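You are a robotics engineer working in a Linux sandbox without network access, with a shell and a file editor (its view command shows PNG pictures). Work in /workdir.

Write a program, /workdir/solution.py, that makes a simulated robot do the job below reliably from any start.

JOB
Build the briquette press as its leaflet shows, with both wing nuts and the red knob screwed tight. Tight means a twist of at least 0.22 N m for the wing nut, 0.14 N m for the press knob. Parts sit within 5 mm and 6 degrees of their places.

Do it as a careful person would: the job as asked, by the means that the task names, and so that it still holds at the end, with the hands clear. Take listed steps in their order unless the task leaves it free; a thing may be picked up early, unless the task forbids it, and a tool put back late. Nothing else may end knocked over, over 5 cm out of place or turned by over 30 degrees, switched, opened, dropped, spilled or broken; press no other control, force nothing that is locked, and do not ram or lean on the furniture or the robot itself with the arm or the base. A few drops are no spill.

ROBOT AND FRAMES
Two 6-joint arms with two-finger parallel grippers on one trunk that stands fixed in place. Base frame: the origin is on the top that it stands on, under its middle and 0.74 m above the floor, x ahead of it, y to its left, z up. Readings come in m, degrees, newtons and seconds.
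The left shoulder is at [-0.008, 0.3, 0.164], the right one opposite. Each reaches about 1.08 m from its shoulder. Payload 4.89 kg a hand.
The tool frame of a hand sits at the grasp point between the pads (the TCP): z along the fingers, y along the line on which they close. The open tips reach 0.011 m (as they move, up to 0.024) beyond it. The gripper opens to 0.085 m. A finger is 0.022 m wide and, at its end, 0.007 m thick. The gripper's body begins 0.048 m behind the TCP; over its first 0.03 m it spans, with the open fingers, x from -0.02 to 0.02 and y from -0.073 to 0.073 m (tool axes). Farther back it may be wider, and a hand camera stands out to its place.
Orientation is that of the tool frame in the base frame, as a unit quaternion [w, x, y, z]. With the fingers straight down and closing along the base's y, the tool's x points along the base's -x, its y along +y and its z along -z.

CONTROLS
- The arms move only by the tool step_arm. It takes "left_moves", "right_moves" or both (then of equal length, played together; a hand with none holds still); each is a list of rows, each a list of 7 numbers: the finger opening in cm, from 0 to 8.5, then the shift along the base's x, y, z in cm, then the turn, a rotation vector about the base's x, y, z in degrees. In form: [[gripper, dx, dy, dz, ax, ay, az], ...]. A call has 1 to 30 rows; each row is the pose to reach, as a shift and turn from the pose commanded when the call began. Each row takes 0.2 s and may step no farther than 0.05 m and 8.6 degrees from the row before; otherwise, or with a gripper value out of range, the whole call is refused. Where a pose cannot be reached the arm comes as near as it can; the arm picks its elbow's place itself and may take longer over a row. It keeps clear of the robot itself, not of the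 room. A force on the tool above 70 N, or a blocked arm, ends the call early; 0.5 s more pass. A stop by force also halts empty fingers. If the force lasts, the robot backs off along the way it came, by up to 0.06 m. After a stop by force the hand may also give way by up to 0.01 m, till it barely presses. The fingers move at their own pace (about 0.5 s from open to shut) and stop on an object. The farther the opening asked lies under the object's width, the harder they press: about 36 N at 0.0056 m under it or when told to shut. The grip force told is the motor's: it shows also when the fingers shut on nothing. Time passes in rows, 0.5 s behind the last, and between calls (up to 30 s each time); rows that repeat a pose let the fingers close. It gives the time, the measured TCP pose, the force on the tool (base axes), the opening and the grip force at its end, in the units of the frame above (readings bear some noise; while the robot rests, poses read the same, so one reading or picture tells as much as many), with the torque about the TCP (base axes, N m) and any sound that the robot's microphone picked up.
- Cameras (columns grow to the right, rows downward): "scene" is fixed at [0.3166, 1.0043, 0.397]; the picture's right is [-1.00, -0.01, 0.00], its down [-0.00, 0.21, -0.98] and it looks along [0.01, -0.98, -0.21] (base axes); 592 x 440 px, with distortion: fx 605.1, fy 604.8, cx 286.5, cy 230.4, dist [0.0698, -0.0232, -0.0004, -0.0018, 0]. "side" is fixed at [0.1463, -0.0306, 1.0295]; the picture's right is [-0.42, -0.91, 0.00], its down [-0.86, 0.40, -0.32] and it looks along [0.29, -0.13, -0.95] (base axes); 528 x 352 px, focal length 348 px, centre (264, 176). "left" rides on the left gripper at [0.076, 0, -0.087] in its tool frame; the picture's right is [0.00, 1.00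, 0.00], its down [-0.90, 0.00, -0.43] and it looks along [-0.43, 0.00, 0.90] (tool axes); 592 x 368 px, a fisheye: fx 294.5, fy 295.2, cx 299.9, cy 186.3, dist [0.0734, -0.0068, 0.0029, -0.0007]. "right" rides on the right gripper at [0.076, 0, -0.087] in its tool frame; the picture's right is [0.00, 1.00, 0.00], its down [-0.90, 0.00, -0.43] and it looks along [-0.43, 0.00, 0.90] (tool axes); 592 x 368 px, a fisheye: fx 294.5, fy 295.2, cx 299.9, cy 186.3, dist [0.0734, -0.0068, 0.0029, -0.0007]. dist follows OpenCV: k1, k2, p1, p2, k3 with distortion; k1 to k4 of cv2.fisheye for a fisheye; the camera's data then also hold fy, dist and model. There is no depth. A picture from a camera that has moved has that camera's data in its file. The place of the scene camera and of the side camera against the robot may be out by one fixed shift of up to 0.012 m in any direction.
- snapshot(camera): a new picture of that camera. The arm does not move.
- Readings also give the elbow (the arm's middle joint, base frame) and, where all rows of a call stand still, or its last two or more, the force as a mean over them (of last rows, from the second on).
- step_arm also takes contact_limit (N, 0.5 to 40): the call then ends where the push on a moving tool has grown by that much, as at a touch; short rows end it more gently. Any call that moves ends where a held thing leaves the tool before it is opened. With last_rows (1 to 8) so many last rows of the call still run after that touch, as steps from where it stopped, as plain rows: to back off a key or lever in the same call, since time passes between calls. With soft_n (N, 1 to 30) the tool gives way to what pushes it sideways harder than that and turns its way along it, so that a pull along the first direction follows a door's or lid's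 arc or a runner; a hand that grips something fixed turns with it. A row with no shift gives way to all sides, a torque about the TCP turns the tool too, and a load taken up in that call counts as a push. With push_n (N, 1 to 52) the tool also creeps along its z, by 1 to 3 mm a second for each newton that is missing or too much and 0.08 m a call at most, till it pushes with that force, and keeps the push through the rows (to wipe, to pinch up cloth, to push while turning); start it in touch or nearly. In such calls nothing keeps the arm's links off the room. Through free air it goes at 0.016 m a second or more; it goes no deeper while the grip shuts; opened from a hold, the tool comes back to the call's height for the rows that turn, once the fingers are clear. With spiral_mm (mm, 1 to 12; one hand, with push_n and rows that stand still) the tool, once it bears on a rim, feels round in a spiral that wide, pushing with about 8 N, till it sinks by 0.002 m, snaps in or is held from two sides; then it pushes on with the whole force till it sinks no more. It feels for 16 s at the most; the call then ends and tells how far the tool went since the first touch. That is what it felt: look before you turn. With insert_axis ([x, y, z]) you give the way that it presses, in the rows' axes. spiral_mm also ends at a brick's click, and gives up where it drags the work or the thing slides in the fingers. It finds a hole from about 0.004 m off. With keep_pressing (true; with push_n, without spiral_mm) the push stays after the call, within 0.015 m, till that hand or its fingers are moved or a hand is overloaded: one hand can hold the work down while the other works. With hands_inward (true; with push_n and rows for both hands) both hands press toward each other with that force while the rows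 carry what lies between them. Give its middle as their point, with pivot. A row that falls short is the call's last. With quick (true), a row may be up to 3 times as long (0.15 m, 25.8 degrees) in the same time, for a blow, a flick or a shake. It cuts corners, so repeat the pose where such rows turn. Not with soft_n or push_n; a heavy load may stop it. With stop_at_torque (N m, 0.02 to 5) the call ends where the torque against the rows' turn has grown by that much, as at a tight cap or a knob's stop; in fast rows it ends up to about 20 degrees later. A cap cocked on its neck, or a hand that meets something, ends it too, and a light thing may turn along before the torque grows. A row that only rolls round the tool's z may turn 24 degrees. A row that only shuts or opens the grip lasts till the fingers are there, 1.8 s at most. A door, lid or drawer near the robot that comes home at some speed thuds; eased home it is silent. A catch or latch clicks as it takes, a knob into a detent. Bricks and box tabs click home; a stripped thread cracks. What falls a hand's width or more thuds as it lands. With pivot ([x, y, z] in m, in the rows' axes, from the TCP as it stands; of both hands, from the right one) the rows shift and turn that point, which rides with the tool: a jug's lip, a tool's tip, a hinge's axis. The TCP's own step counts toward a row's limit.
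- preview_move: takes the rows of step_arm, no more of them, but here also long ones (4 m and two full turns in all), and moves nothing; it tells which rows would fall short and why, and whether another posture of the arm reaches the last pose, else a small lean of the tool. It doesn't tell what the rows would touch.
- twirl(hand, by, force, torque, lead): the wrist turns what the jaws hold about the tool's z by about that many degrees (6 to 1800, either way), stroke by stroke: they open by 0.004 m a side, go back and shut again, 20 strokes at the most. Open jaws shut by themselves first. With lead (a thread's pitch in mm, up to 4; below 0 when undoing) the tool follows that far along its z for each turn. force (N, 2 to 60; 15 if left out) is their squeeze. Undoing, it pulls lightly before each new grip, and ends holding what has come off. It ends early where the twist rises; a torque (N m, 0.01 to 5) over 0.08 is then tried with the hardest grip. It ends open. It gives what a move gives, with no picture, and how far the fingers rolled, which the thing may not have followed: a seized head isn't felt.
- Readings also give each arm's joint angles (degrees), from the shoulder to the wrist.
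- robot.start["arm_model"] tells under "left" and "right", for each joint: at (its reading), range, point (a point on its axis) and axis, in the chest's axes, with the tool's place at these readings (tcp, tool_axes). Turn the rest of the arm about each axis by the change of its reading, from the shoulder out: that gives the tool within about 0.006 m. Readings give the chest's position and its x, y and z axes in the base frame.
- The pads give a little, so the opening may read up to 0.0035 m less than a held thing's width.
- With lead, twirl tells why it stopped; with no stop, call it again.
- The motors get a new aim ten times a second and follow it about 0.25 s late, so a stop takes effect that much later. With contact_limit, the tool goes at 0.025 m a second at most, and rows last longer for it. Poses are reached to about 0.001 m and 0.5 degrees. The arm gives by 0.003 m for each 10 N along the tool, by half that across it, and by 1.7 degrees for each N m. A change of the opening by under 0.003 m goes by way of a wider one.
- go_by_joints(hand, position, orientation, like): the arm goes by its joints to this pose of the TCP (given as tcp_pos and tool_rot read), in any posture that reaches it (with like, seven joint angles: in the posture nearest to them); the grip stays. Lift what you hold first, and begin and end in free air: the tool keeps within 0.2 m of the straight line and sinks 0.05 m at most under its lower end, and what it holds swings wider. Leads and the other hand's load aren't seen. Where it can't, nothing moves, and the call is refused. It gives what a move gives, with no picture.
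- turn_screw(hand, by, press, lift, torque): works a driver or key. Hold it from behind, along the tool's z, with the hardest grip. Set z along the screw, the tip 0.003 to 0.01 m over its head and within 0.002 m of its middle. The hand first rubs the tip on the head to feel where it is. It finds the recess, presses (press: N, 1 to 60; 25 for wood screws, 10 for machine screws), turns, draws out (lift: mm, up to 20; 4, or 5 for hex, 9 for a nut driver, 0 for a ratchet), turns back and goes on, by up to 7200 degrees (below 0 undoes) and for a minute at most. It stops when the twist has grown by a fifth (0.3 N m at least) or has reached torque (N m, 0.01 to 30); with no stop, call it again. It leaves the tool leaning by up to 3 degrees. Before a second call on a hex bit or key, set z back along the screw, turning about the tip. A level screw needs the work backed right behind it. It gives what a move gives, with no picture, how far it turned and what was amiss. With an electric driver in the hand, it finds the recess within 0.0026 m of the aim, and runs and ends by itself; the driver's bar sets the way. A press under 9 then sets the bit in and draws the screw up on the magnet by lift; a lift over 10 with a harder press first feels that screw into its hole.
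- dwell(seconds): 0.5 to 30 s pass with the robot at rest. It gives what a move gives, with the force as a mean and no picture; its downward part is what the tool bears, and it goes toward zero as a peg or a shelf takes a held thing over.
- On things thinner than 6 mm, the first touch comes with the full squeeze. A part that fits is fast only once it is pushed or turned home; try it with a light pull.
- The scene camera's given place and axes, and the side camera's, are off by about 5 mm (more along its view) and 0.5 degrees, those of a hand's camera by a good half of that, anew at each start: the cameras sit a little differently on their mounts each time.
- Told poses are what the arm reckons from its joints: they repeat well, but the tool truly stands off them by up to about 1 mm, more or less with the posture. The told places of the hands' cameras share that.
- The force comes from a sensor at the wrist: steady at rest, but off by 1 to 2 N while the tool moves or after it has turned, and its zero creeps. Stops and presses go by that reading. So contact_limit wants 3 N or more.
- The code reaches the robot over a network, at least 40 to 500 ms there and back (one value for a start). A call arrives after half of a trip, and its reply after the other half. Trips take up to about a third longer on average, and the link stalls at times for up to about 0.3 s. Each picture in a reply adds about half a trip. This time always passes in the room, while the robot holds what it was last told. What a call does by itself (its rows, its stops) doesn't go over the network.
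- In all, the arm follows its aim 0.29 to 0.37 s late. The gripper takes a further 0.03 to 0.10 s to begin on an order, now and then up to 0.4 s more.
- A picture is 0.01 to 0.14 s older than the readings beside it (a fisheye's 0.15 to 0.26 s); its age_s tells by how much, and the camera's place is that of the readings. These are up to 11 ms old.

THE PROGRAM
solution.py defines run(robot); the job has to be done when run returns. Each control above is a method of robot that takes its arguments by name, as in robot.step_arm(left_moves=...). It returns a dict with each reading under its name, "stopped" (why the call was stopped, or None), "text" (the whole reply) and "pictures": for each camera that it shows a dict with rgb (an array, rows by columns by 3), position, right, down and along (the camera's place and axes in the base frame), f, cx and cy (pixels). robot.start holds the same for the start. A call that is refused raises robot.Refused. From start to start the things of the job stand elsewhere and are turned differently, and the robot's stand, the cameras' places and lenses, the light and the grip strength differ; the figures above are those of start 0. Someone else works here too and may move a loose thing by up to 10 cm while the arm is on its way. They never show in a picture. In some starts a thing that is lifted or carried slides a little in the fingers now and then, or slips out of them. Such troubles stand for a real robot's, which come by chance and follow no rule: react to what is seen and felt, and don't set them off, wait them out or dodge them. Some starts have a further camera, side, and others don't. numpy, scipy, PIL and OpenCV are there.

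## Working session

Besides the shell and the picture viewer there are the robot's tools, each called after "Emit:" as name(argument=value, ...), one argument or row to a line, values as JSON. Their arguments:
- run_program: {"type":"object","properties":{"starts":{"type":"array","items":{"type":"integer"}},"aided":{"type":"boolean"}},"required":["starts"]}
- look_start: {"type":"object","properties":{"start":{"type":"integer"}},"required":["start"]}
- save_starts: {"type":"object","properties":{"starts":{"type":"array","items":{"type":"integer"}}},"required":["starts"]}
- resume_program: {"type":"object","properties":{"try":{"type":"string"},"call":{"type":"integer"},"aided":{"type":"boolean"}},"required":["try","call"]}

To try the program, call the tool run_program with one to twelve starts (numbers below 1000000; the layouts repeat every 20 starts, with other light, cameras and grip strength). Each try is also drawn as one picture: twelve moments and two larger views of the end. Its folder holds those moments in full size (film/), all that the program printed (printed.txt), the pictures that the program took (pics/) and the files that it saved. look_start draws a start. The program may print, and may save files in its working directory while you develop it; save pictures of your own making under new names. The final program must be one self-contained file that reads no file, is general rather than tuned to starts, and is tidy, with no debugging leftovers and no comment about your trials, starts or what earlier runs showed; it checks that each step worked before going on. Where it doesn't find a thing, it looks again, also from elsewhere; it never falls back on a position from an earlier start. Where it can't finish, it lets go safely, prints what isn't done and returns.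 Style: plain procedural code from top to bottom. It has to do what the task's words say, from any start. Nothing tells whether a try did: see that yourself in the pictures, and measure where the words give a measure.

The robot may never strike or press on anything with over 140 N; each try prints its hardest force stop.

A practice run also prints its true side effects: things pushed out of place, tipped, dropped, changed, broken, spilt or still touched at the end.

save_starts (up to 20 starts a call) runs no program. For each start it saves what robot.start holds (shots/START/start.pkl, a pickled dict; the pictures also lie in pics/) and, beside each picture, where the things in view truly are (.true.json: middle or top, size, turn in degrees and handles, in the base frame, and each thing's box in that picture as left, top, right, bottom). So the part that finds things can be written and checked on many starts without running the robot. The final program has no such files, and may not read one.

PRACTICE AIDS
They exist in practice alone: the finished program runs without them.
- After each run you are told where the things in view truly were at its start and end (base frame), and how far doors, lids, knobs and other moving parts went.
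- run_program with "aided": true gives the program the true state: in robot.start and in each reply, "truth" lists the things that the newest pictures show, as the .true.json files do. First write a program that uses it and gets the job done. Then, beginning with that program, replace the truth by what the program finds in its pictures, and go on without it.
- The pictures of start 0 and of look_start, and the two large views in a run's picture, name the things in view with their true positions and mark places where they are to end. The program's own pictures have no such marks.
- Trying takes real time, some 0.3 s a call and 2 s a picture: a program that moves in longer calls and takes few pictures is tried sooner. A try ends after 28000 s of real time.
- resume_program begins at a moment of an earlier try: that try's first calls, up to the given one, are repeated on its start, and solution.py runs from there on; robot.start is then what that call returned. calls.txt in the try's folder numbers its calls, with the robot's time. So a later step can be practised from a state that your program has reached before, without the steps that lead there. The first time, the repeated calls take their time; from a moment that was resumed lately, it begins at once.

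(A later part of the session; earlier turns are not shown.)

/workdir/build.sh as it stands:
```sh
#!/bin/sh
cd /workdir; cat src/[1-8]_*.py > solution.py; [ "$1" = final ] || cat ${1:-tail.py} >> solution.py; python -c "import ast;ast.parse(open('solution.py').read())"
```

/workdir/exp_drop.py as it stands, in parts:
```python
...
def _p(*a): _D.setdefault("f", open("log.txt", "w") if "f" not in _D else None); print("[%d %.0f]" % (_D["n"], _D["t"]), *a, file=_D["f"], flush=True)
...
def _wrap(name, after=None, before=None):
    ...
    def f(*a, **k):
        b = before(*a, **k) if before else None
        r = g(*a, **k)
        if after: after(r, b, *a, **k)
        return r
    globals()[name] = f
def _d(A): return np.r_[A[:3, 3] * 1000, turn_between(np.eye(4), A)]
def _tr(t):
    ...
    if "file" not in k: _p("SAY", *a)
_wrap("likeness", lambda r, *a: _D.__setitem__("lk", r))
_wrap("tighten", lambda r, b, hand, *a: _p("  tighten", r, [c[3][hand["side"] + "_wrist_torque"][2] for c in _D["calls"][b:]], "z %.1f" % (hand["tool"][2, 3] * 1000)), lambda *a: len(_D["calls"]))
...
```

```bash
cd /workdir && sed -i 's/_wrap("likeness", lambda r, \*a: /_wrap("likeness", lambda r, *a, **k: /' tail.py exp_drop.py && python - <<'E'
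for f in ("tail.py","exp_drop.py"):
    s=open(f).read()
    s=s.replace("        if after: after(r, b, *a, **k)\n","        try:\n            if after: after(r, b, *a, **k)\n        except Exception as e: _p('hook failed', name, repr(e))\n")
    open(f,"w").write(s)
E
grep -n 'likeness"' tail.py exp_drop.py; ./build.sh exp_drop.py; cat src/3_*.py src/4_*.py
```

```text
tail.py:62:_wrap("likeness", lambda r, *a, **k: _D.__setitem__("lk", r))
exp_drop.py:62:_wrap("likeness", lambda r, *a, **k: _D.__setitem__("lk", r))


# ---------------------------------------------------------------- room to move

UPPER_ARM, FOREARM, WRIST_LINK, TOOL_LENGTH = 0.425, 0.392, 0.1, 0.242
MOST_ROLL = 170
TRUNK = np.array([[0, 0, 0.04, 0.065], [0, 0.04, 0.12, 0.05], [0, -0.04, 0.12, 0.05]])
CARRYING_ROOM = 0.012
# How far a part may slide down in the fingers without leaving them.
SLIDE = 0.03


def posture(hand, tool):
    """How the arm stands for this tool pose: whether it reaches it, its wrist's roll, and its
    links before and behind the elbow as balls (x, y, z, radius)."""
    root, offset = hand["root"], hand["offset"]
    wrist = apply(tool, [0, 0, -TOOL_LENGTH])
    x, y, _ = wrist - root
    heading = np.arctan2(y, x) - np.arcsin(np.clip(offset / np.hypot(x, y), -1, 1))
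    ahead = np.array([np.cos(heading), np.sin(heading), 0])
    aside = np.cross(UP, ahead)
    outward = np.cross(tool[:3, 2], aside)
    outward /= norm(outward) + 1e-9
    bend = wrist - WRIST_LINK * outward
    out, high = (bend - root) @ ahead, (bend - root)[2]
    span = np.clip(np.hypot(out, high), 0.135, 0.8)
    pitch = np.arctan2(high, out) + np.arccos((UPPER_ARM ** 2 + span ** 2 - FOREARM ** 2) / (2 * UPPER_ARM * span))
    elbow = root + UPPER_ARM * (np.cos(pitch) * ahead + np.sin(pitch) * UP)
    aside *= offset
    near_links = [(root - 0.15 * UP, root, 0.075), (root, root + 1.15 * aside, 0.066),
                  (root + aside, elbow + aside, 0.046)]
    far_links = [(elbow, bend - aside, 0.04), (bend - 1.2 * aside, bend, 0.05),
                 (bend - 0.02 * outward, wrist, 0.05), (wrist, wrist + 0.06 * tool[:3, 2], 0.042)]
    near, far = [np.vstack([np.linspace([*start, radius], [*end, radius], 2 + int(norm(end - start) / 0.03))
                            for start, end, radius in links]) for links in (near_links, far_links)]
    roll = np.degrees(np.arctan2(np.cross(outward, tool[:3, 0]) @ tool[:3, 2], -outward @ tool[:3, 0]))
    reaches = out > 0.06 and 0.135 < span < 0.8 and abs(roll) < MOST_ROLL
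    return {"reaches": reaches, "roll": roll, "near": near, "far": far}


def roll_at(hand, tool):
    return posture(hand, tool)["roll"]


def gap(mover, things, most=0.03):
    """The least distance between one thing and the others, counted up to most."""
    middle, reach = middle_of(mover), mover["shape"]["reach"] + most
    for thing in things:
        if thing["kind"] == "shelf":
            most = min(most, distance_to(thing, skin_of(mover)).min())
        elif norm(middle_of(thing) - middle) < reach + thing["shape"]["reach"]:
            skin = skin_of(thing)
            most = distance_to(mover, skin[norm(skin - middle, axis=1) < reach]).min(initial=most)
    return most


def gap_to_links(thing, balls):
    return (distance_to(thing, balls[:, :3]) - balls[:, 3]).min() - 0.01


def room_at(hand, tool, opening, things, load=None):
    """The room left around the arm, the hand and what it holds; below zero where they collide."""
    arm = posture(hand, tool)
    if not arm["reaches"]:
        return -1
    movers = [hand_at(tool, opening)]
    if load:
        movers += [{**load["part"], "pose": shift(z=-drop) @ tool @ inv(load["grasp"])}
                   for drop in (0, SLIDE - CARRYING_ROOM)]
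    behind_pads = np.vstack([solid["skin"] for solid in movers[0]["shape"]["solids"][4:]])
    gaps = [apply(movers[0]["pose"], behind_pads)[:, 2].min(), (arm["far"][:, 2] - arm["far"][:, 3]).min() - 0.04]
    body = hand["body"]
    gaps += [min(gap(mover, things), gap_to_links(mover, np.vstack([arm["near"], body]))) for mover in movers]
    gaps.append((norm(arm["far"][:, None, :3] - body[:, :3], axis=2) - arm["far"][:, 3:] - body[:, 3]).min() - 0.01)
    lowest_link = gaps[1] + 0.01
    return min(gaps + [gap_to_links(thing, arm["far"]) for thing in things
                       if middle_of(thing)[2] + thing["shape"]["reach"] > lowest_link])


def room_above(hand, tool, opening, things):
    """The least room on the way straight down to a tool pose."""
    room = np.inf
    for height in (0, 0.02, 0.045, 0.08):
        room = min(room, room_at(hand, shift(z=height) @ tool, opening, things))
        if room < 0:
            break
    return room


def glide(hand, start, end, stride=0.04, swing=8.0):
    """Poses on the straight way between two tool poses, turning the way that the wrist can."""
    leans = [lean_of(-pose[:3, 2]) for pose in (start, end)]
    yaw = yaw_of(start @ DOWN)
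    change = wrap(yaw_of(end @ DOWN) - yaw)
    change += 360 * round((roll_at(hand, end) - roll_at(hand, start) - change) / 360)
    count = 1 + int(max(norm(end[:3, 3] - start[:3, 3]) / stride, (abs(change) + norm(leans[1] - leans[0])) / swing))
    return [shift(*start[:3, 3] + share * (end[:3, 3] - start[:3, 3]))
            @ turn(*leans[0] + share * (leans[1] - leans[0])) @ turn(z=yaw + share * change) @ DOWN
            for share in np.arange(1, count + 1) / count]


def raised_to(tool, height):
    return shift(z=max(0, height - tool[2, 3])) @ tool


def route(hand, goal, things):
    """The corners of a way for a load that rises once, and no sooner or higher than it must."""
    start = hand["tool"]
    lowest = min(start[2, 3] + SLIDE, goal[2, 3])
    ends = [shift(z=lowest - pose[2, 3]) @ pose for pose in (start, goal)]
    track = ends[:1] + glide(hand, *ends, stride=0.02)
    heights = []
    for tool in track:
        rooms = {}
        for height in np.arange(lowest, lowest + 0.3, 0.015):
            rooms[height] = room_at(hand, raised_to(tool, height), hand["width"], things, hand["load"])
            if rooms[height] > CARRYING_ROOM:
                break
        heights.append(max(rooms, key=lambda height: rooms[height] - 0.02 * height))
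    heights = maximum_filter1d(heights, 3)
    heights = np.minimum(np.maximum.accumulate(heights), np.maximum.accumulate(np.maximum(heights, goal[2, 3])[::-1])[::-1])
    bends = [0, *np.flatnonzero(abs(np.diff(heights, 2)) > MM) + 1, -1]
    return [raised_to(track[index], heights[index]) for index in bends] + [goal]


# ---------------------------------------------------------------- choosing grips

# A grip is (width, turn about the part's axis, distance from that axis and height of the gripped
# point, how far the fingertips reach past it, lowest height that they may reach), in mm on the
# part. Grips of another width than the first are only firm enough to shift the part on the bench.
GRIPS = {
    "pin": [(10, 90, 0, 85, 14, 35)],
    "disc": [(36, 90, 0, 8, 4.5, 2)],
    "pipe": [(41, 90, 0, 58, 14, 2)],
    "plate": [(58, 0, 0, 5, 11, -8)],
    "nut": [(18, spin, 0, 8, 5.5, 2) for spin in (0, 15, -15)] + [(41.5, spin, 0, 19, 8, 2) for spin in (90, 72, 108)],
    "plunger": [(34, 90, 0, 85, 15, 64)],
    "bar": [(36, 0, 0, 13, 10, 2)]
    + [(8, spin, aside, 28, 4.5, 23.5) for spin, aside in product((90, 75, 105, 0), (0, 4, -4))],
    "knob": [(42, 90, 0, 24, 14, 2)],
}
# The rolls and spins in which a part may lie after a fall, and how many of it the press has.
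FALLEN = {"pin": [(90, 0)], "disc": [(90, 0)], "pipe": [(90, 0)], "plate": [], "plunger": [(90, 0)],
          "nut": [(120, 0), (90, 18), (90, -18), (180, 0)], "bar": [(90, 0)], "knob": [(60, 0), (180, 0)]}
COUNTS = {"knob": 1, "plunger": 3, "bar": 1, "disc": 3, "pipe": 3, "nut": 2, "plate": 1, "pin": 3}
REVERSIBLE = ("pin", "disc", "pipe")
# The twist in N m to which the threaded parts are tightened.
TWISTS = {"nut": 0.38, "knob": 0.24}
PITCH, THREAD_LENGTH = 0.00125, 0.008
PAD_HALF_WIDTH = 0.011
FINGER_SLACK = 0.011
LEAST_ROOM, AMPLE_ROOM = 0.002, 0.01
MOST_LEAN = 66


def alike(kind, pose):
    """The poses in which a part looks the same as in this one."""
    flips = (0, 180) if kind in REVERSIBLE and tilt_of(pose) > 30 else (0,)
    middle = SHAPES[kind]["middle"] * UP
    return [pose @ turn(z=spin) @ turn_about(middle, [flip, 0, 0])
            for spin in range(0, 360, 10 if SHAPES[kind]["round"] else 180) for flip in flips]


def grasp_for(grip, lean, kind, pose):
    """The tool's pose on a part, leaning about the line on which the fingers close, with the
    pads as far on as the surface under the part allows. None where that gives no hold."""
    _, spin, aside, height, depth, floor = grip
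    frame = turn(z=spin) @ shift(aside * MM, 0, height * MM) @ turn(y=lean) @ DOWN
    placed = pose @ frame
    if abs(placed[2, 1]) > 0.15 + 0.15 * abs(pose[2, 2]) or tilt_of(placed @ DOWN) > MOST_LEAN:
        return None
    ground = apply(pose, SHAPES[kind]["skin"])[:, 2].min() + 1.5 * MM
    across = np.arange(-8, 9) * MM
    past = np.full(len(across), depth * MM)
    for upward, above in ((frame[2], (height - floor) * MM), (placed[2], placed[2, 3] - ground)):
        if upward[2] < -0.2:
            past = np.minimum(past, (above + upward[0] * across - PAD_HALF_WIDTH * abs(upward[0])) / -upward[2])
    hold = np.minimum(past, PAD_HALF_WIDTH - abs(across)) - 0.2 * abs(across)
    best = hold.argmax()
    return frame @ shift(across[best], 0, past[best] - tip_length(grip[0] * MM)) if hold[best] > 1.5 * MM else None


def roomiest(hand, options, opening, things):
    """Of options that each have a tool pose and a cost, the cheapest once lack of room is counted."""
    best = None
    for option in sorted(options, key=lambda entry: entry["cost"]):
        if best and option["cost"] >= best["cost"]:
            break
        if any(np.allclose(option["tool"], failed, atol=0.02) for failed in hand["no good"]):
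            continue
        room = room_above(hand, option["tool"], opening, things)
        cost = option["cost"] + 8 * max(0, 1 - room / AMPLE_ROOM)
        if room > LEAST_ROOM and (not best or cost < best["cost"]):
            best = {**option, "cost": cost}
    return best


def turning_cost(hand, first, second):
    roll = roll_at(hand, second)
    return abs(roll - roll_at(hand, first)) / 150 + abs(roll) / 300


def picks(hand, part, things, leans):
    """For each of the part's grips and each lean, the best way to take hold of it, if any."""
    kind = part["kind"]
    for lean, grip in product(leans, GRIPS[kind]):
        width, firm = grip[0] * MM, grip[0] == GRIPS[kind][0][0]
        drawbacks = 6 * (not firm) + (grip[1] % 90 > 0) + abs(grip[2]) / 2 + 2 * hand["parked"]
        options = []
        for pose in alike(kind, part["pose"]):
            grasp = grasp_for(grip, lean, kind, pose)
            if grasp is not None:
                tool = pose @ grasp
                cost = turning_cost(hand, hand["tool"], tool) + 20 * abs(tool[2, 1]) + tilt_of(tool @ DOWN) / 10
                options.append({"hand": hand, "part": part, "variant": inv(part["pose"]) @ pose, "grasp": grasp,
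                                "tool": tool, "width": width, "firm": firm, "cost": cost + drawbacks})
        pick = roomiest(hand, options, width + FINGER_SLACK, without(things, part))
        if pick:
            yield pick


def with_placing(pick, goals, things):
    """The pick, completed by the best of these poses for the part, each given with a cost."""
    hand = pick["hand"]
    options = [{"goal": goal, "tool": goal @ pick["grasp"], "cost": cost} for cost, goal in goals]
    options = [option for option in options
               if abs(option["tool"][2, 1]) < 0.1 and tilt_of(option["tool"] @ DOWN) < MOST_LEAN]
    for option in options:
        option["cost"] += (turning_cost(hand, pick["tool"], option["tool"]) + tilt_of(option["tool"] @ DOWN) ** 2 / 600
                           + 10 * norm((option["tool"] - pick["tool"])[:2, 3]))
    placing = roomiest(hand, options, pick["width"] + FINGER_SLACK, without(things, pick["part"]))
    return placing and {**pick, "goal": placing["goal"], "cost": pick["cost"] + placing["cost"]}


def cheapest(plans):
    return min(filter(None, plans), key=lambda plan: plan["cost"], default=None)


def plan_fitting(hands, parts, place, things):
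    """The best way to take one of these parts straight to a place on the assembly."""
    kind = parts[0]["kind"]
    goals = [(0, place @ turn(z=spin)) for spin in range(0, 360, 180 if kind in ("plate", "bar") else 10)]
    for leans in ([0],) if kind in TWISTS else ([0], [-10, 10, -20, 20, -30, 30], [-40, 40, -50, 50, -60, 60]):
        plan = cheapest(with_placing(pick, goals, things) for hand, part in product(hands, parts)
                        for pick in picks(hand, part, things, leans) if pick["firm"])
        if plan:
            return plan
    return None


def free_places(hands, part, roll, things):
    """Poses, each with a cost, in which the part could rest on bare bench with room around it."""
    others = without(things, part)
    nearest = cKDTree(np.vstack([skin_of(thing)[:, :2] for thing in others if thing["kind"] != "shelf"]))
    shelf_edge, base = of_kind(things, "shelf")[0]["pose"][0, 3], of_kind(things, "base")[0]
    stance, places = resting(part["kind"], 0, roll), []
    for spot, yaw in product(AREA[48:-40:8, 64:-56:8].reshape(-1, 2), range(0, 360, 30)):
        pose = shift(*spot) @ turn(z=yaw) @ stance
        footprint = apply(pose, part["shape"]["skin"][::5])
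        room = min(nearest.query(footprint[:, :2])[0].min(), shelf_edge - 0.03 - footprint[:, 0].max(),
                   distance_to(base, footprint).min() - 0.03)
        if room > 0.022 and min(norm(spot - hand["root"][:2]) for hand in hands) > 0.28:
            places.append((100 * max(0, 0.05 - room), pose))
    return sorted(places, key=lambda place: place[0] + 10 * norm((place[1] - part["pose"])[:2, 3]))[:500]


def plan_shifting(hands, parts, things):
    """The best way to put one of these parts down upright, or else on its side, in a free place."""
    for roll, leans in ((0, range(-60, 61, 10)), (90, (-150, -135, -120, -90, 90, 120, 135, 150))):
        for part in parts if roll or parts[0]["kind"] != "pin" else ():
            places = free_places(hands, part, roll, things)
            best_first = sorted((pick for hand in hands for pick in picks(hand, part, things, leans)),
                                key=lambda pick: pick["cost"])
            plan = cheapest(islice(filter(None, (with_placing(pick, places, things) for pick in best_first)), 4))
            if plan:
                return plan
    return None
```

```bash
cd /workdir && cat src/5_*.py
```

```text
# ---------------------------------------------------------------- moving

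WIDE_OPEN = 0.085
CRUISING_HEIGHT = 0.245
# How far each arm swings aside while the other works.
PARKING_SWING = {"left": 40, "right": -150}


class Mishap(Exception):
    """A step did not work out; the text tells what was seen or felt."""


class Impasse(Mishap):
    """A step could not even be begun."""


def note(hand, reply):
    side = hand["side"]
    w, x, y, z = reply[f"{side}_tool_rot"]
    hand["tool"] = shift(*reply[f"{side}_tcp_pos"])
    hand["tool"][:3, :3] = Rotation.from_quat([x, y, z, w]).as_matrix()
    hand["width"] = np.clip(reply[f"{side}_width"], 0, WIDE_OPEN)
    hand["twist"] = reply[f"{side}_wrist_torque"][2]


def new_hands(robot):
    """The left and the right hand, each knowing the trunk and the other arm's parking place."""
    hands = []
    for side in ("left", "right"):
        model = robot.start["arm_model"][side]
        joints = np.add(model["point"], robot.start["chest position"])
        hands.append({"robot": robot, "side": side, "root": joints[0], "offset": (joints[5] - joints[0]) @ model["axis"][1],
                      "opening": WIDE_OPEN, "mount": np.eye(4), "load": None, "parked": False, "no good": []})
    for hand, other in (hands, hands[::-1]):
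        arm = posture(other, parking_way(other)[-1])
        hand.update(other=other, body=np.vstack([TRUNK, arm["near"], arm["far"]]))
        note(hand, robot.start)
    return hands


def parking_way(hand):
    """Poses from high before the arm's root round to its parking place."""
    ahead = shift(*hand["root"] + [0.48, 0, 0.26]) @ DOWN
    swing = PARKING_SWING[hand["side"]]
    return [turn_about(hand["root"], angle * UP) @ ahead for angle in np.linspace(0, swing, 1 + abs(swing) // 20)]


def rows_for(hand, poses):
    return [[100 * hand["opening"], *100 * (pose[:3, 3] - hand["tool"][:3, 3]), *turn_between(hand["tool"], pose)]
            for pose in poses]


def play(hand, rows, **options):
    """Runs rows of step_arm and tells why they were stopped, if they were."""
    try:
        reply = hand["robot"].step_arm(**{f"{hand['side']}_moves": np.array(rows).tolist()}, **options)
    except hand["robot"].Refused as refusal:
        raise Mishap(f"a move was refused ({refusal})") from None
    note(hand, reply)
    if hand["load"] and hand["opening"] == 0 and hand["width"] < hand["load"]["width"] - 0.005:
        raise Mishap("it left the fingers")
    return reply["stopped"]


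def poses_through(hand, corners, stride, swing=8.0):
    starts = [hand["tool"], *corners]
    return [pose for start, end in zip(starts, corners) for pose in glide(hand, start, end, stride, swing)]


def in_reach(hand, tool):
    """Whether the arm can follow the way to this tool pose, coming down from above."""
    poses = poses_through(hand, [raised_to(hand["tool"], 0.2), raised_to(tool, 0.2), tool], 0.2, 30)
    reply = hand["robot"].preview_move(**{f"{hand['side']}_moves": np.array(rows_for(hand, poses)).tolist()})
    return "every row is in reach" in reply


def move(hand, *corners, stride=0.04):
    """Goes through the corners by straight lines and comes to rest at the last."""
    poses = poses_through(hand, corners, stride) + [corners[-1]]
    while poses:
        turned = [norm(turn_between(hand["tool"], pose)) for pose in poses[:30]]
        count = next((index for index, angle in enumerate(turned) if index and angle > 170), 30)
        stopped = play(hand, rows_for(hand, poses[:count]))
        if stopped:
            raise Mishap(stopped)
        poses = poses[count:]
    if not np.allclose(hand["tool"][:3, 3], corners[-1][:3, 3], atol=0.008):
        hand["no good"].append(corners[-1])
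        raise Mishap("the arm fell short")


def travel(hand, goal, things):
    """Goes to a tool pose: low and slowly with a load, and else high over everything."""
    if hand["load"]:
        move(hand, *route(hand, goal, things), stride=0.03)
    else:
        move(hand, raised_to(hand["tool"], CRUISING_HEIGHT), raised_to(goal, CRUISING_HEIGHT), goal, stride=0.045)


def park(hand, things):
    if not hand["parked"]:
        travel(hand, parking_way(hand)[0], things)
        move(hand, *parking_way(hand)[1:], stride=0.045)
        hand["parked"] = True


def call_in(hand, things):
    """Makes this hand the one that works."""
    park(hand["other"], things)
    if hand["parked"]:
        move(hand, *parking_way(hand)[::-1], stride=0.045)
        hand["parked"] = False


def feel_down(hand, *corners, force=7):
    """Lowers the tool gently through the corners and tells how far above the last it came to a halt."""
    poses = poses_through(hand, corners, 0.0049)
    while poses and not play(hand, rows_for(hand, poses[:30]), contact_limit=force):
        poses = poses[30:]
    return hand["tool"][2, 3] - corners[-1][2, 3]


def set_fingers(hand, opening):
    hand["opening"] = min(opening, WIDE_OPEN)
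    play(hand, rows_for(hand, [hand["tool"]]))


def look(hand):
    picture = hand["robot"].snapshot(camera=hand["side"])["pictures"][hand["side"]]
    return make_view(picture, hand["mount"], hand_at(hand["tool"], hand["width"]))


# ---------------------------------------------------------------- looking round

# Where the hand looks over the bench from: x, y, z, yaw and tilt.
OUTLOOKS = [(0.38, -0.3, 0.25, -70, 10), (0.38, -0.34, 0.25, 0, 20), (0.46, -0.36, 0.25, 10, 0),
            (0.38, -0.34, 0.25, 85, 10), (0.38, -0.13, 0.26, 125, 10), (0.36, 0.04, 0.25, 75, 10),
            (0.3, 0.06, 0.25, 10, 15), (0.46, 0.09, 0.25, -10, 0), (0.38, 0.05, 0.25, -70, 10),
            (0.42, -0.13, 0.27, 0, 0)]


def look_from(hand, outlooks, things):
    hand["opening"] = WIDE_OPEN
    views = []
    for x, y, z, yaw, tilt in outlooks:
        travel(hand, shift(x, y, z) @ turn(z=yaw) @ turn(y=tilt) @ DOWN, things)
        views.append(look(hand))
    return views


def outlooks_over(hand, point):
    """Three outlooks on the bench round a point."""
    root = hand["root"][:2]
    offset = np.clip(point[:2], (0.2, -0.45), (0.46, 0.2)) - root
    x, y = root + offset * max(1, 0.33 / norm(offset))
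    return [(x, y, 0.25, yaw, 10) for yaw in (-60, 5, 70)]


def assembly(things):
    """The base and what has been fitted to it."""
    return of_kind(things, "base") + [thing for thing in things if thing["seat"]]


def open_seats(things):
    return without(SEATS, *[thing["seat"] for thing in things])


def place_of(seat, things):
    return assembly(things)[0]["pose"] @ seat["pose"]


def loose(things, kind):
    return [thing for thing in of_kind(things, kind) if not thing["seat"]]


def missing(things):
    """How many parts of each kind are not known to be anywhere."""
    counts = {kind: count - len(of_kind(things, kind)) for kind, count in COUNTS.items()}
    return {kind: count for kind, count in counts.items() if count}


def find_standing(views, things):
    """Adds the parts that are missing from the things and stand on the bench or their holders."""
    for kind, count in missing(things).items():
        if kind == "pin":
            racks = of_kind(things, "rack")
            things[:] = without(things, *racks)
            things += find("rack", 1, views, things, [resting("rack")]) or racks
            for rack, slot in product(of_kind(things, "rack"), SLOTS):
                pin = new_thing("pin", rack["pose"] @ shift(slot * MM, 0, 0.005))
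                if "pin" in missing(things) and not overlaps(pin, of_kind(things, "pin")):
                    things += [pin] if pin_down(pin, views, things) else []
        else:
            heights = (0.012, 0) if kind == "plate" else (0,)
            things += find(kind, count, views, things, [resting(kind, height) for height in heights])


def survey(hands):
    """Finds the things on the bench, and how each hand's camera sits on its mount."""
    left, right = hands
    left_views, views = look_from(left, OUTLOOKS[:4:-1], []), []
    call_in(right, [])
    for higher in (0, 0.04):
        views += look_from(right, np.add(OUTLOOKS, [0, 0, higher, 300 * higher, 0]), [])
        landmarks = [[new_thing(kind, pose)] for kind, height in (("base", 0), ("plate", 0.012))
                     for pose in islice(candidates(kind, views, resting(kind, height), []), 1)]
        for view in views:
            view.update(camera=view["told"], levels={})
        fit(landmarks, views, [], reaches=(9, 7, 5, 3, 2, 1.5), camera_play=CAMERA_PLAY)
        things = [thing for thing, in landmarks if likeness(thing, views, []) > LIKELY] + find_shelf(views)
        things += [new_thing("rest", shift(z=-0.012) @ plate["pose"]) for plate in of_kind(things, "plate")]
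        find_standing(views, things)
        if of_kind(things, "base") and of_kind(things, "shelf") and not missing(things):
            break
    for kind in ("base", "shelf"):
        if not of_kind(things, kind):
            raise Impasse(f"the {kind} is not in sight")
    marks = [thing for thing in things if thing["shape"]["colour"]]
    fit([[mark] for mark in marks], views, things, reaches=(3, 2, 1.5), camera_play=CAMERA_PLAY)
    fit([[dict(mark) for mark in marks]], left_views, [], reaches=(9, 7, 5, 3, 2, 1.5), camera_play=CAMERA_PLAY)
    for hand, view in zip(hands, (left_views[0], views[0])):
        hand["mount"] = inv(view["told"]) @ view["camera"]
    return things + [find_clutter(views, things)]


def follow_base(views, things):
    """Brings the assembly to where the views show it; tells whether it is there or else hidden."""
    group = assembly(things)
    base, before = group[0], group[0]["pose"]
    in_view = [thing for thing in [base] + of_kind(group, "plate") if times_seen(thing, views, things) > 0.2]
    if not in_view:
        return True
    fit([group], views, things, reaches=(5, 3, 2))
    if any(likeness(thing, views, things) > LIKELY for thing in in_view):
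        return True
    mark = in_view[-1]
    for pose in islice(candidates(mark["kind"], views, shift(z=mark["pose"][2, 3]), things), 2):
        if pose[:3, 0] @ mark["pose"][:3, 0] < 0:
            pose = pose @ turn(z=180)
        move_all(group, pose @ inv(mark["pose"]))
        move_all(group, best_slide(mark, views, things))
        fit([group], views, things)
        if likeness(mark, views, things) > LIKELY:
            return True
    move_all(group, before @ inv(base["pose"]))
    return False


def follow_swaying(views, things):
    """Corrects the fitted parts that have play in their seats."""
    for thing in assembly(things):
        if thing["kind"] in ("pin", "plunger", "bar"):
            fit([[thing]], views, things, STANDING if thing["kind"] == "bar" else SWAYING, reaches=(6, 4, 3, 2))


def find_in_seat(seat, views, things, heights=(0,)):
    """The part that shows at one of these heights over a seat, as a list."""
    kind, place, found = seat["kind"], place_of(seat, things), []
    for height, spin in product(heights, range(0, 180, 20) if kind == "nut" else [0]):
        part = new_thing(kind, shift(z=height) @ place @ turn(z=spin))
        fit([[part]], views, things, SWAYING if kind in ("pin", "plunger") else STANDING, (6, 4, 3, 2))
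        if norm((part["pose"] - place)[:2, 3]) < 0.005 and likeness(part, views, things) > LIKELY:
            found.append(part)
    return sorted(found, key=lambda part: -likeness(part, views, things, enough_colour=1))[:1]


def forget_moved(views, things):
    """Forgets the loose parts that ought to show in the views and do not."""
    for kind in COUNTS:
        for part in loose(things, kind):
            close = [view for view in views if norm(middle_of(part) - view["camera"][:3, 3]) < 0.42]
            if times_seen(part, close, things) > 0.8 and likeness(part, close, things) < UNLIKELY:
                things[:] = without(things, part)


def take_stock(views, things):
    """Corrects the loose parts that the views show, forgets those that are gone and seeks them anew."""
    follow_base(views, things)
    follow_swaying(views, things)
    for kind in COUNTS:
        for part in loose(things, kind):
            if times_seen(part, views, things) > 0.8 and not pin_down(part, views, things):
                things[:] = without(things, part)
    known = list(things)
    find_standing(views, things)
    for seat in of_kind(open_seats(things), open_seats(things)[0]["kind"]):
        if seat["kind"] in missing(things):
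            heights = np.linspace(0, THREAD_LENGTH, 4 if seat["kind"] in TWISTS else 1)
            things += [part for part in find_in_seat(seat, views, things, heights)
                       if not overlaps(part, loose(things, seat["kind"]))]
    surfaces = [0, 0.024] + [top_of(plate)[2] for plate in of_kind(things, "plate")]
    for kind, count in missing(things).items():
        stances = [resting(kind, height, *way) for height in surfaces for way in FALLEN[kind] + [(0, 0)]]
        things += find(kind, count, views, things, stances)
    for part in without(things, *known):
        find_lean(part, views, things)


def search(hand, things, point):
    """Looks round a point and then, while any part is missing, over the whole bench."""
    call_in(hand, things)
    views = []
    for outlooks in (outlooks_over(hand, point), OUTLOOKS):
        views += look_from(hand, outlooks, things)
        take_stock(views, things)
        if not missing(things):
            return
```

```bash
cd /workdir && cat src/6_*.py src/7_*.py; sed -n 58,104p src/2_seeing.py
```

```text
# ---------------------------------------------------------------- handling parts

# In the jaws a part can slide along the pads and swing between them: play in the tool's axes.
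IN_JAWS = np.array([0.001, 0.0003, 0.001, 0, 0.5, 0])
# How far above its seat the hand stops lowering a part: a disc is let go before the pin meets the palm.
STOP_SHORT = {"disc": 0.009, "nut": THREAD_LENGTH, "knob": THREAD_LENGTH}


def hover_over(tool, part):
    """The pose above a grasp from which the part is looked at."""
    fingertips = skin_of(hand_at(tool, 0.04))[:, 2].min()
    return shift(z=max(skin_of(part)[:, 2].max() + 0.03, 0.09) - fingertips) @ tool


def take_hold(hand, plan, things):
    """Looks at the part once more and grips it; tells whether the plan still held good."""
    part, opening = plan["part"], plan["width"] + FINGER_SLACK
    hand["opening"] = opening
    travel(hand, hover_over(plan["tool"], part), things)
    view, count = look(hand), len(things)
    if not pin_down(part, [view], things):
        things[:] = without(things, part)
    forget_moved([view], things)
    if len(things) < count:
        raise Mishap("a part is not where it was seen before")
    tool = part["pose"] @ plan["variant"] @ plan["grasp"]
    if room_above(hand, tool, opening, without(things, part)) < 0:
        return False
    move(hand, raised_to(tool, hand["tool"][2, 3] - 0.01))
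    if feel_down(hand, tool, force=5) > 0.003:
        hand["no good"].append(tool)
        raise Mishap("the fingers met something on the way down")
    sunk = (inv(tool) @ hand["tool"])[:3, 3]
    set_fingers(hand, 0)
    things[:] = without(things, part)
    if abs(hand["width"] - plan["width"]) > 0.004:
        raise Mishap("the fingers did not close on it")
    hand["load"] = {"part": part, "grasp": plan["grasp"] @ shift(sunk[0], 0, sunk[2]), "knocks": 0,
                    "width": hand["width"], "taken from": part["pose"] @ plan["variant"]}
    return True


def lift_clear(hand, things):
    """Draws the held part out from under the shelf or out of its rack."""
    part, tool = hand["load"]["part"], hand["tool"]
    skin = apply(inv(of_kind(things, "shelf")[0]["pose"]), skin_of(part))
    if skin[:, 0].max() > -0.008 and skin[:, 2].max() < 0.048:
        move(hand, shift(z=0.006) @ tool, shift(-0.008 - skin[:, 0].max(), 0, 0.006) @ tool, stride=0.008)
    if part["kind"] == "pin":
        move(hand, shift(z=0.045) @ hand["tool"], stride=0.015)


def doubt_of(part, motions):
    """How unlikely each motion of a held part is: it slides up or down more readily than aside."""
    skin = skin_of(part)[::7]
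    moved = skin @ motions[:, :3, :3].transpose(0, 2, 1) + motions[:, None, :3, 3] - skin
    return (np.interp(abs(moved[..., 2]).mean(axis=1), [0, 0.0015, SLIDE], [0, 0.07, 0.12])
            + np.interp(norm(moved[..., :2], axis=2).mean(axis=1), [0, 0.0015, 0.0025, SLIDE], [0, 0.05, 0.2, 0.25]))


def check_load(hand, view, things):
    """Sees how the held part sits in the fingers, mostly by its ends and rims, which show a slide."""
    load = hand["load"]
    part = load["part"]
    part["pose"] = hand["tool"] @ inv(load["grasp"])
    rated = []
    for drop in np.linspace(0, SLIDE - 0.006, 3):
        lower = {**part, "pose": shift(z=-drop) @ part["pose"]}
        motions = slides(lower, 0.009, 7, hand["tool"] @ turn(x=90))
        doubts = doubt_of(part, motions @ shift(z=-drop)) / (1 + load["knocks"] / 2)
        for index in {doubts.argmin(), (edge_shares(lower, [view], things, motions, 0.3) - doubts).argmax()}:
            guess = {**part, "pose": motions[index] @ lower["pose"]}
            fit([[guess]], [view], things, IN_JAWS, axes=hand["tool"])
            rated.append((edge_share(guess, [view], things, 0.3) - doubts[index], guess["pose"]))
    part["pose"] = max(rated, key=lambda entry: entry[0])[1]
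    load["grasp"] = inv(part["pose"]) @ hand["tool"]


def let_go(hand):
    """Opens the fingers and lifts them clear of the part, which it gives."""
    load, hand["load"] = hand["load"], None
    load["part"]["pose"] = hand["tool"] @ inv(load["grasp"])
    set_fingers(hand, max(hand["opening"], hand["width"] + FINGER_SLACK))
    move(hand, hover_over(hand["tool"], load["part"]), stride=0.02)
    return load["part"]


def set_down(hand, goal, things):
    """Puts the held part down in a pose."""
    load = hand["load"]
    travel(hand, shift(z=SLIDE + 0.03 * (load["part"]["kind"] == "pin")) @ goal @ load["grasp"], things)
    check_load(hand, look(hand), things)
    move(hand, raised_to(goal @ load["grasp"], hand["tool"][2, 3] - 0.005), stride=0.01)
    if feel_down(hand, shift(z=-0.003) @ goal @ load["grasp"], force=4) > 0.012:
        raise Mishap("it met something on the way down")
    things.append({**let_go(hand), "pose": goal})


def line_up(hand, seat, spin, things):
    """Carries the held part over its seat; gives the pose in which it will meet the assembly."""
    load = hand["load"]
    for aside in (0.075, 0) if seat["kind"] in ("plate", "bar") else (0,):
        above = raised_to(place_of(seat, things) @ turn(z=spin), seat["entry"] + SLIDE + 2 * MM)
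        travel(hand, above @ shift(y=-aside * np.sign(above[0, 1])) @ load["grasp"], things)
        view = look(hand)
        check_load(hand, view, things)
        if not follow_base([view], things + [load["part"]]):
            raise Mishap("the base is not where it was seen before")
        follow_swaying([view], things + [load["part"]])
    entry = raised_to(place_of(seat, things) @ turn(z=spin), seat["entry"])
    tips = [top_of(peg)[:2] for peg in of_kind(assembly(things), seat["onto"])
            if norm(top_of(peg) - entry[:3, 3]) < load["part"]["shape"]["skin"][:, 0].max()]
    if tips:
        entry[:2, 3] = np.mean(tips, axis=0)
    return entry


def lower_onto(hand, seat, spin, things):
    """Lowers the held part onto its seat; where it sticks, lifts it and feels for the way in."""
    load = hand["load"]
    near_enough = min(0.009, (seat["entry"] - seat["pose"][2, 3]) / 3 + MM)
    for attempt in range(5):
        entry = line_up(hand, seat, spin, things)
        home = shift(z=STOP_SHORT.get(seat["kind"], 0)) @ place_of(seat, things) @ turn(z=spin)
        if seat["kind"] == "knob":
            home[:2, 3] = entry[:2, 3]
        entry, home = entry @ load["grasp"], home @ load["grasp"]
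        if norm((entry - hand["tool"])[:2, 3]) > 0.012 or norm(turn_between(hand["tool"], entry)) > 5:
            continue
        move(hand, shift(z=0.007) @ entry, stride=0.01)
        deepest = shift(z=0 if seat["kind"] == "disc" else -0.004) @ home
        on_pegs = [shift(z=-0.003) @ entry, raised_to(deepest, entry[2, 3] - 0.004)] if seat["onto"] else []
        feel_down(hand, *on_pegs, deepest)
        if hand["tool"][2, 3] - home[2, 3] > near_enough and attempt and seat["kind"] not in TWISTS:
            play(hand, rows_for(hand, [hand["tool"]] * 2), push_n=8, spiral_mm=4, insert_axis=[0, 0, -1])
            feel_down(hand, shift(z=deepest[2, 3] - hand["tool"][2, 3]) @ hand["tool"])
        if start_thread(hand) if seat["kind"] in TWISTS else hand["tool"][2, 3] - home[2, 3] < near_enough:
            return
        move(hand, raised_to(hand["tool"], entry[2, 3] + 0.016), stride=0.01)
        load["knocks"] += 1
    raise Mishap("it does not go down onto its seat")


def check_seat(hand, seat, things):
    """Makes sure that the part shows in its seat, from where the hand is or else from above."""
    for outlooks in (None, outlooks_over(hand, hand["tool"][:3, 3])):
        views = look_from(hand, outlooks, things) if outlooks else [look(hand)]
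        follow_base(views, things + [new_thing(seat["kind"], place_of(seat, things))])
        for part in find_in_seat(seat, views, things):
            things.append({**part, "seat": seat})
            follow_swaying(views, things)
            return
    raise Mishap("it does not show in its seat")


# ---------------------------------------------------------------- screwing

CLEAR_OF_WINGS = 0.053


def roll_rows(hand, angle, sink=0.0, stride=22.5):
    """Rows that turn the hand about the vertical while it sinks."""
    count = int(np.ceil(abs(angle) / stride))
    return [[100 * hand["opening"], 0, 0, -100 * sink * share, 0, 0, angle * share]
            for share in np.arange(1, count + 1) / count]


def start_thread(hand):
    """Turns the held part onto its stud; tells whether the stud then holds it against a light tug."""
    play(hand, roll_rows(hand, -np.clip(roll_at(hand, hand["tool"]) + 110, 5, 270)), push_n=5)
    caught_at = hand["tool"]
    tug = [caught_at @ shift(0, step * MM, -0.4 * step * MM) for step in range(1, 9)]
    caught = play(hand, rows_for(hand, tug), contact_limit=4)
    move(hand, caught_at)
    return bool(caught)


def regrip(hand, back):
    """Lets go, turns back by this angle and grips again; gives how far the free wrist's twist changed."""
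    set_fingers(hand, CLEAR_OF_WINGS)
    before = hand["twist"]
    if back:
        play(hand, roll_rows(hand, back))
    change = abs(hand["twist"] - before)
    set_fingers(hand, 0)
    return change


def tighten(hand, twist):
    """Turns on in small steps while the part resists; tells whether the twist rose as far as asked."""
    regrip(hand, 180 if roll_at(hand, hand["tool"]) < -30 else 0)
    zero, felt = hand["twist"], [0]
    while len(felt) < (30 if felt[-1] > 0.13 else 8):
        play(hand, 2 * roll_rows(hand, -3))
        felt.append(hand["twist"] - zero)
        if min(felt[-2:]) >= twist:
            return True
    return False


def screw_down(hand, kind):
    """Runs the held part down its stud by half turns and tightens it."""
    first_height = hand["tool"][2, 3]
    for stroke in range(1, 24):
        drag = regrip(hand, 180) if roll_at(hand, hand["tool"]) < -15 else 0.3
        sink = hand["tool"][2, 3] - first_height + min(stroke * PITCH / 2, THREAD_LENGTH - PITCH)
        rows = roll_rows(hand, -110 - roll_at(hand, hand["tool"]), sink, stride=18 if stroke < 10 else 10)
        if play(hand, rows, stop_at_torque=drag + 0.12) and tighten(hand, TWISTS[kind]):
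            return
    raise Mishap("it turns without getting tight")


# ---------------------------------------------------------------- the job

TRIES_PER_PART, IMPASSES_PER_PART = 12, 3


def parts_for(seat, things):
    parts = loose(things, seat["kind"])
    if not parts:
        raise Impasse("none is in sight")
    return parts


def plan_for(hands, seat, parts, things):
    return plan_fitting(hands, parts, shift(z=STOP_SHORT.get(seat["kind"], 0)) @ place_of(seat, things), things)


def within_reach(planner, things):
    """The first of a planner's plans that the robot says it can follow, with its hand called in."""
    for _ in range(12):
        plan = planner()
        if not plan:
            break
        hand = plan["hand"]
        call_in(hand, things)
        failed = [tool for tool in (plan["tool"], plan["goal"] @ plan["grasp"]) if not in_reach(hand, tool)]
        if not failed:
            return plan
        hand["no good"] += failed
    return None


def lay_out(hands, parts, things):
    """Puts one of these parts down where there is room to grip it properly."""
    plan = within_reach(lambda: plan_shifting(hands, parts, things), things)
    if not plan:
        raise Impasse("there is no room to grip it")
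    if take_hold(plan["hand"], plan, things):
        lift_clear(plan["hand"], things)
        set_down(plan["hand"], plan["goal"], things)


def make_ready(hands, seat, things):
    """One try at laying the part for a seat where it can be gripped when its turn comes; tells whether it lies so."""
    parts = parts_for(seat, things)
    to_come = [new_thing(other["kind"], place_of(other, things))
               for other in open_seats(things) if other["entry"] < seat["entry"]]
    plan = plan_for(hands, seat, parts, things + to_come)
    if plan and tilt_of(plan["tool"] @ DOWN) < 5:
        return True
    lay_out(hands, parts, things)
    return False


def fit_part(hands, seat, things):
    """One try at fitting a part to its seat; tells whether it is in."""
    kind, parts = seat["kind"], parts_for(seat, things)
    there = [part for part in parts
             if norm((part["pose"] - place_of(seat, things))[:3, 3]) < 0.01 and tilt_of(part["pose"]) < 8]
    if there and kind not in TWISTS:
        there[0]["seat"] = seat
        return True
    plan = within_reach(lambda: plan_for(hands, seat, there or parts, things), things)
    if not plan:
        lay_out(hands, parts, things)
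        return False
    hand = plan["hand"]
    if not take_hold(hand, plan, things):
        return False
    if not there:
        lift_clear(hand, things)
        lower_onto(hand, seat, yaw_of(inv(place_of(seat, things)) @ plan["goal"]), things)
    if kind in TWISTS:
        screw_down(hand, kind)
    let_go(hand)
    check_seat(hand, seat, things)
    return True


def free_hand(hand, things):
    """Puts back what the hand still holds, opens it and lifts it clear."""
    if hand["load"] and abs(hand["width"] - hand["load"]["width"]) < 0.005:
        try:
            set_down(hand, hand["load"]["taken from"], things)
        except Mishap as mishap:
            print(f"Trouble putting it back: {mishap}.")
    hand["load"] = None
    if hand["opening"] == 0:
        set_fingers(hand, hand["width"] + FINGER_SLACK)
    play(hand, rows_for(hand, poses_through(hand, [raised_to(hand["tool"], CRUISING_HEIGHT)], 0.02)))


def at_work(hands):
    return min(hands, key=lambda hand: hand["parked"])


def keep_trying(step, hands, seat, things):
    """Tries a step till it is done, looking round after each mishap; tells whether it got done."""
    impasses, trouble_at = 0, None
    for _ in range(TRIES_PER_PART):
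        try:
            if trouble_at is not None:
                search(hands[1], things, trouble_at)
                trouble_at = None
            if step(hands, seat, things):
                return True
        except Mishap as mishap:
            print(f"Trouble with a {seat['kind']}: {mishap}.")
            trouble_at = at_work(hands)["tool"][:3, 3]
            free_hand(at_work(hands), things)
            impasses += isinstance(mishap, Impasse)
            if impasses == IMPASSES_PER_PART:
                break
    return False


def next_seat(things):
    """An open seat of the step that is due: the farthest from its parts, so that none is carried over another."""
    seats = of_kind(open_seats(things), open_seats(things)[0]["kind"])
    parts = loose(things, seats[0]["kind"])
    return max(seats, key=lambda seat: sum(norm((place_of(seat, things) - part["pose"])[:2, 3]) for part in parts))


def build_press(hands, things):
    while open_seats(things):
        seat = next_seat(things)
        if seat["kind"] == "plate":
            # The press will soon stand in the way of the bar, and the bench now has room for it.
            keep_trying(make_ready, hands, of_kind(SEATS, "bar")[0], things)
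        if not keep_trying(fit_part, hands, seat, things):
            return


def run(robot):
    hands, things = new_hands(robot), []
    try:
        things += survey(hands)
        build_press(hands, things)
        travel(at_work(hands), parking_way(at_work(hands))[0], things)
    except Mishap as mishap:
        print(f"Stopped: {mishap}.")
    if open_seats(things):
        print("Not fitted:", ", ".join(seat["kind"] for seat in open_seats(things)))
    else:
        print("The press is built, with both wing nuts and the knob tight.")


def in_frame(view, pixels):
    height, width = view["tones"].shape[:2]
    return (pixels[..., 0] > 3) & (pixels[..., 0] < width - 4) & (pixels[..., 1] > 3) & (pixels[..., 1] < height - 4)


def sample(image, pixels, method=cv2.INTER_LINEAR):
    return cv2.remap(image, pixels.astype(np.float32), None, method, borderMode=cv2.BORDER_REPLICATE)


def colour_mask(view, colour):
    if colour not in view["masks"]:
        low, high = np.array(COLOURS[colour]).T
        view["masks"][colour] = ((view["tones"] > low) & (view["tones"] < high)).all(axis=2).astype(np.float32)
    return view["masks"][colour]


def in_sight(view, points, things):
    """Which points lie in the picture with neither the fingers nor one of the things before them."""
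    eye = view["camera"][:3, 3]
    seen = in_frame(view, project(view, points))
    rays = (points - eye) / norm(points - eye, axis=1, keepdims=True)
    for thing in [view["hand"]] + things:
        offset = middle_of(thing) - eye
        close = np.flatnonzero(seen & (offset @ offset - (rays @ offset) ** 2 < thing["shape"]["reach"] ** 2))
        if len(close):
            to_thing = inv(thing["pose"])
            local, local_eye = apply(to_thing, points[close]), apply(to_thing, eye)
            for solid in thing["shape"]["solids"][:FINGER_SOLIDS]:
                seen[close] &= ~blocks_sight(solid, local, local_eye)
    return seen


# ---------------------------------------------------------------- fitting outlines

def outline(thing, view, others):
    """The visible edge points of a thing, their tangents, and which of them bound a dark hole."""
    eye = apply(inv(thing["pose"]), view["camera"][:3, 3])
    edges = []
    for solid in thing["shape"]["solids"]:
        edges += [(*edge, False) for edge in solid["edges"]]
        bottom, top = solid["span"]
        if "radius" in solid and top - bottom > 0.006:
            bearing = np.arctan2(eye[1], eye[0] - solid["x"])
            spread = np.arccos(min(1, solid["radius"] / np.hypot(eye[1], eye[0] - solid["x"])))
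            for angle in (bearing - spread, bearing + spread) if spread else ():
```

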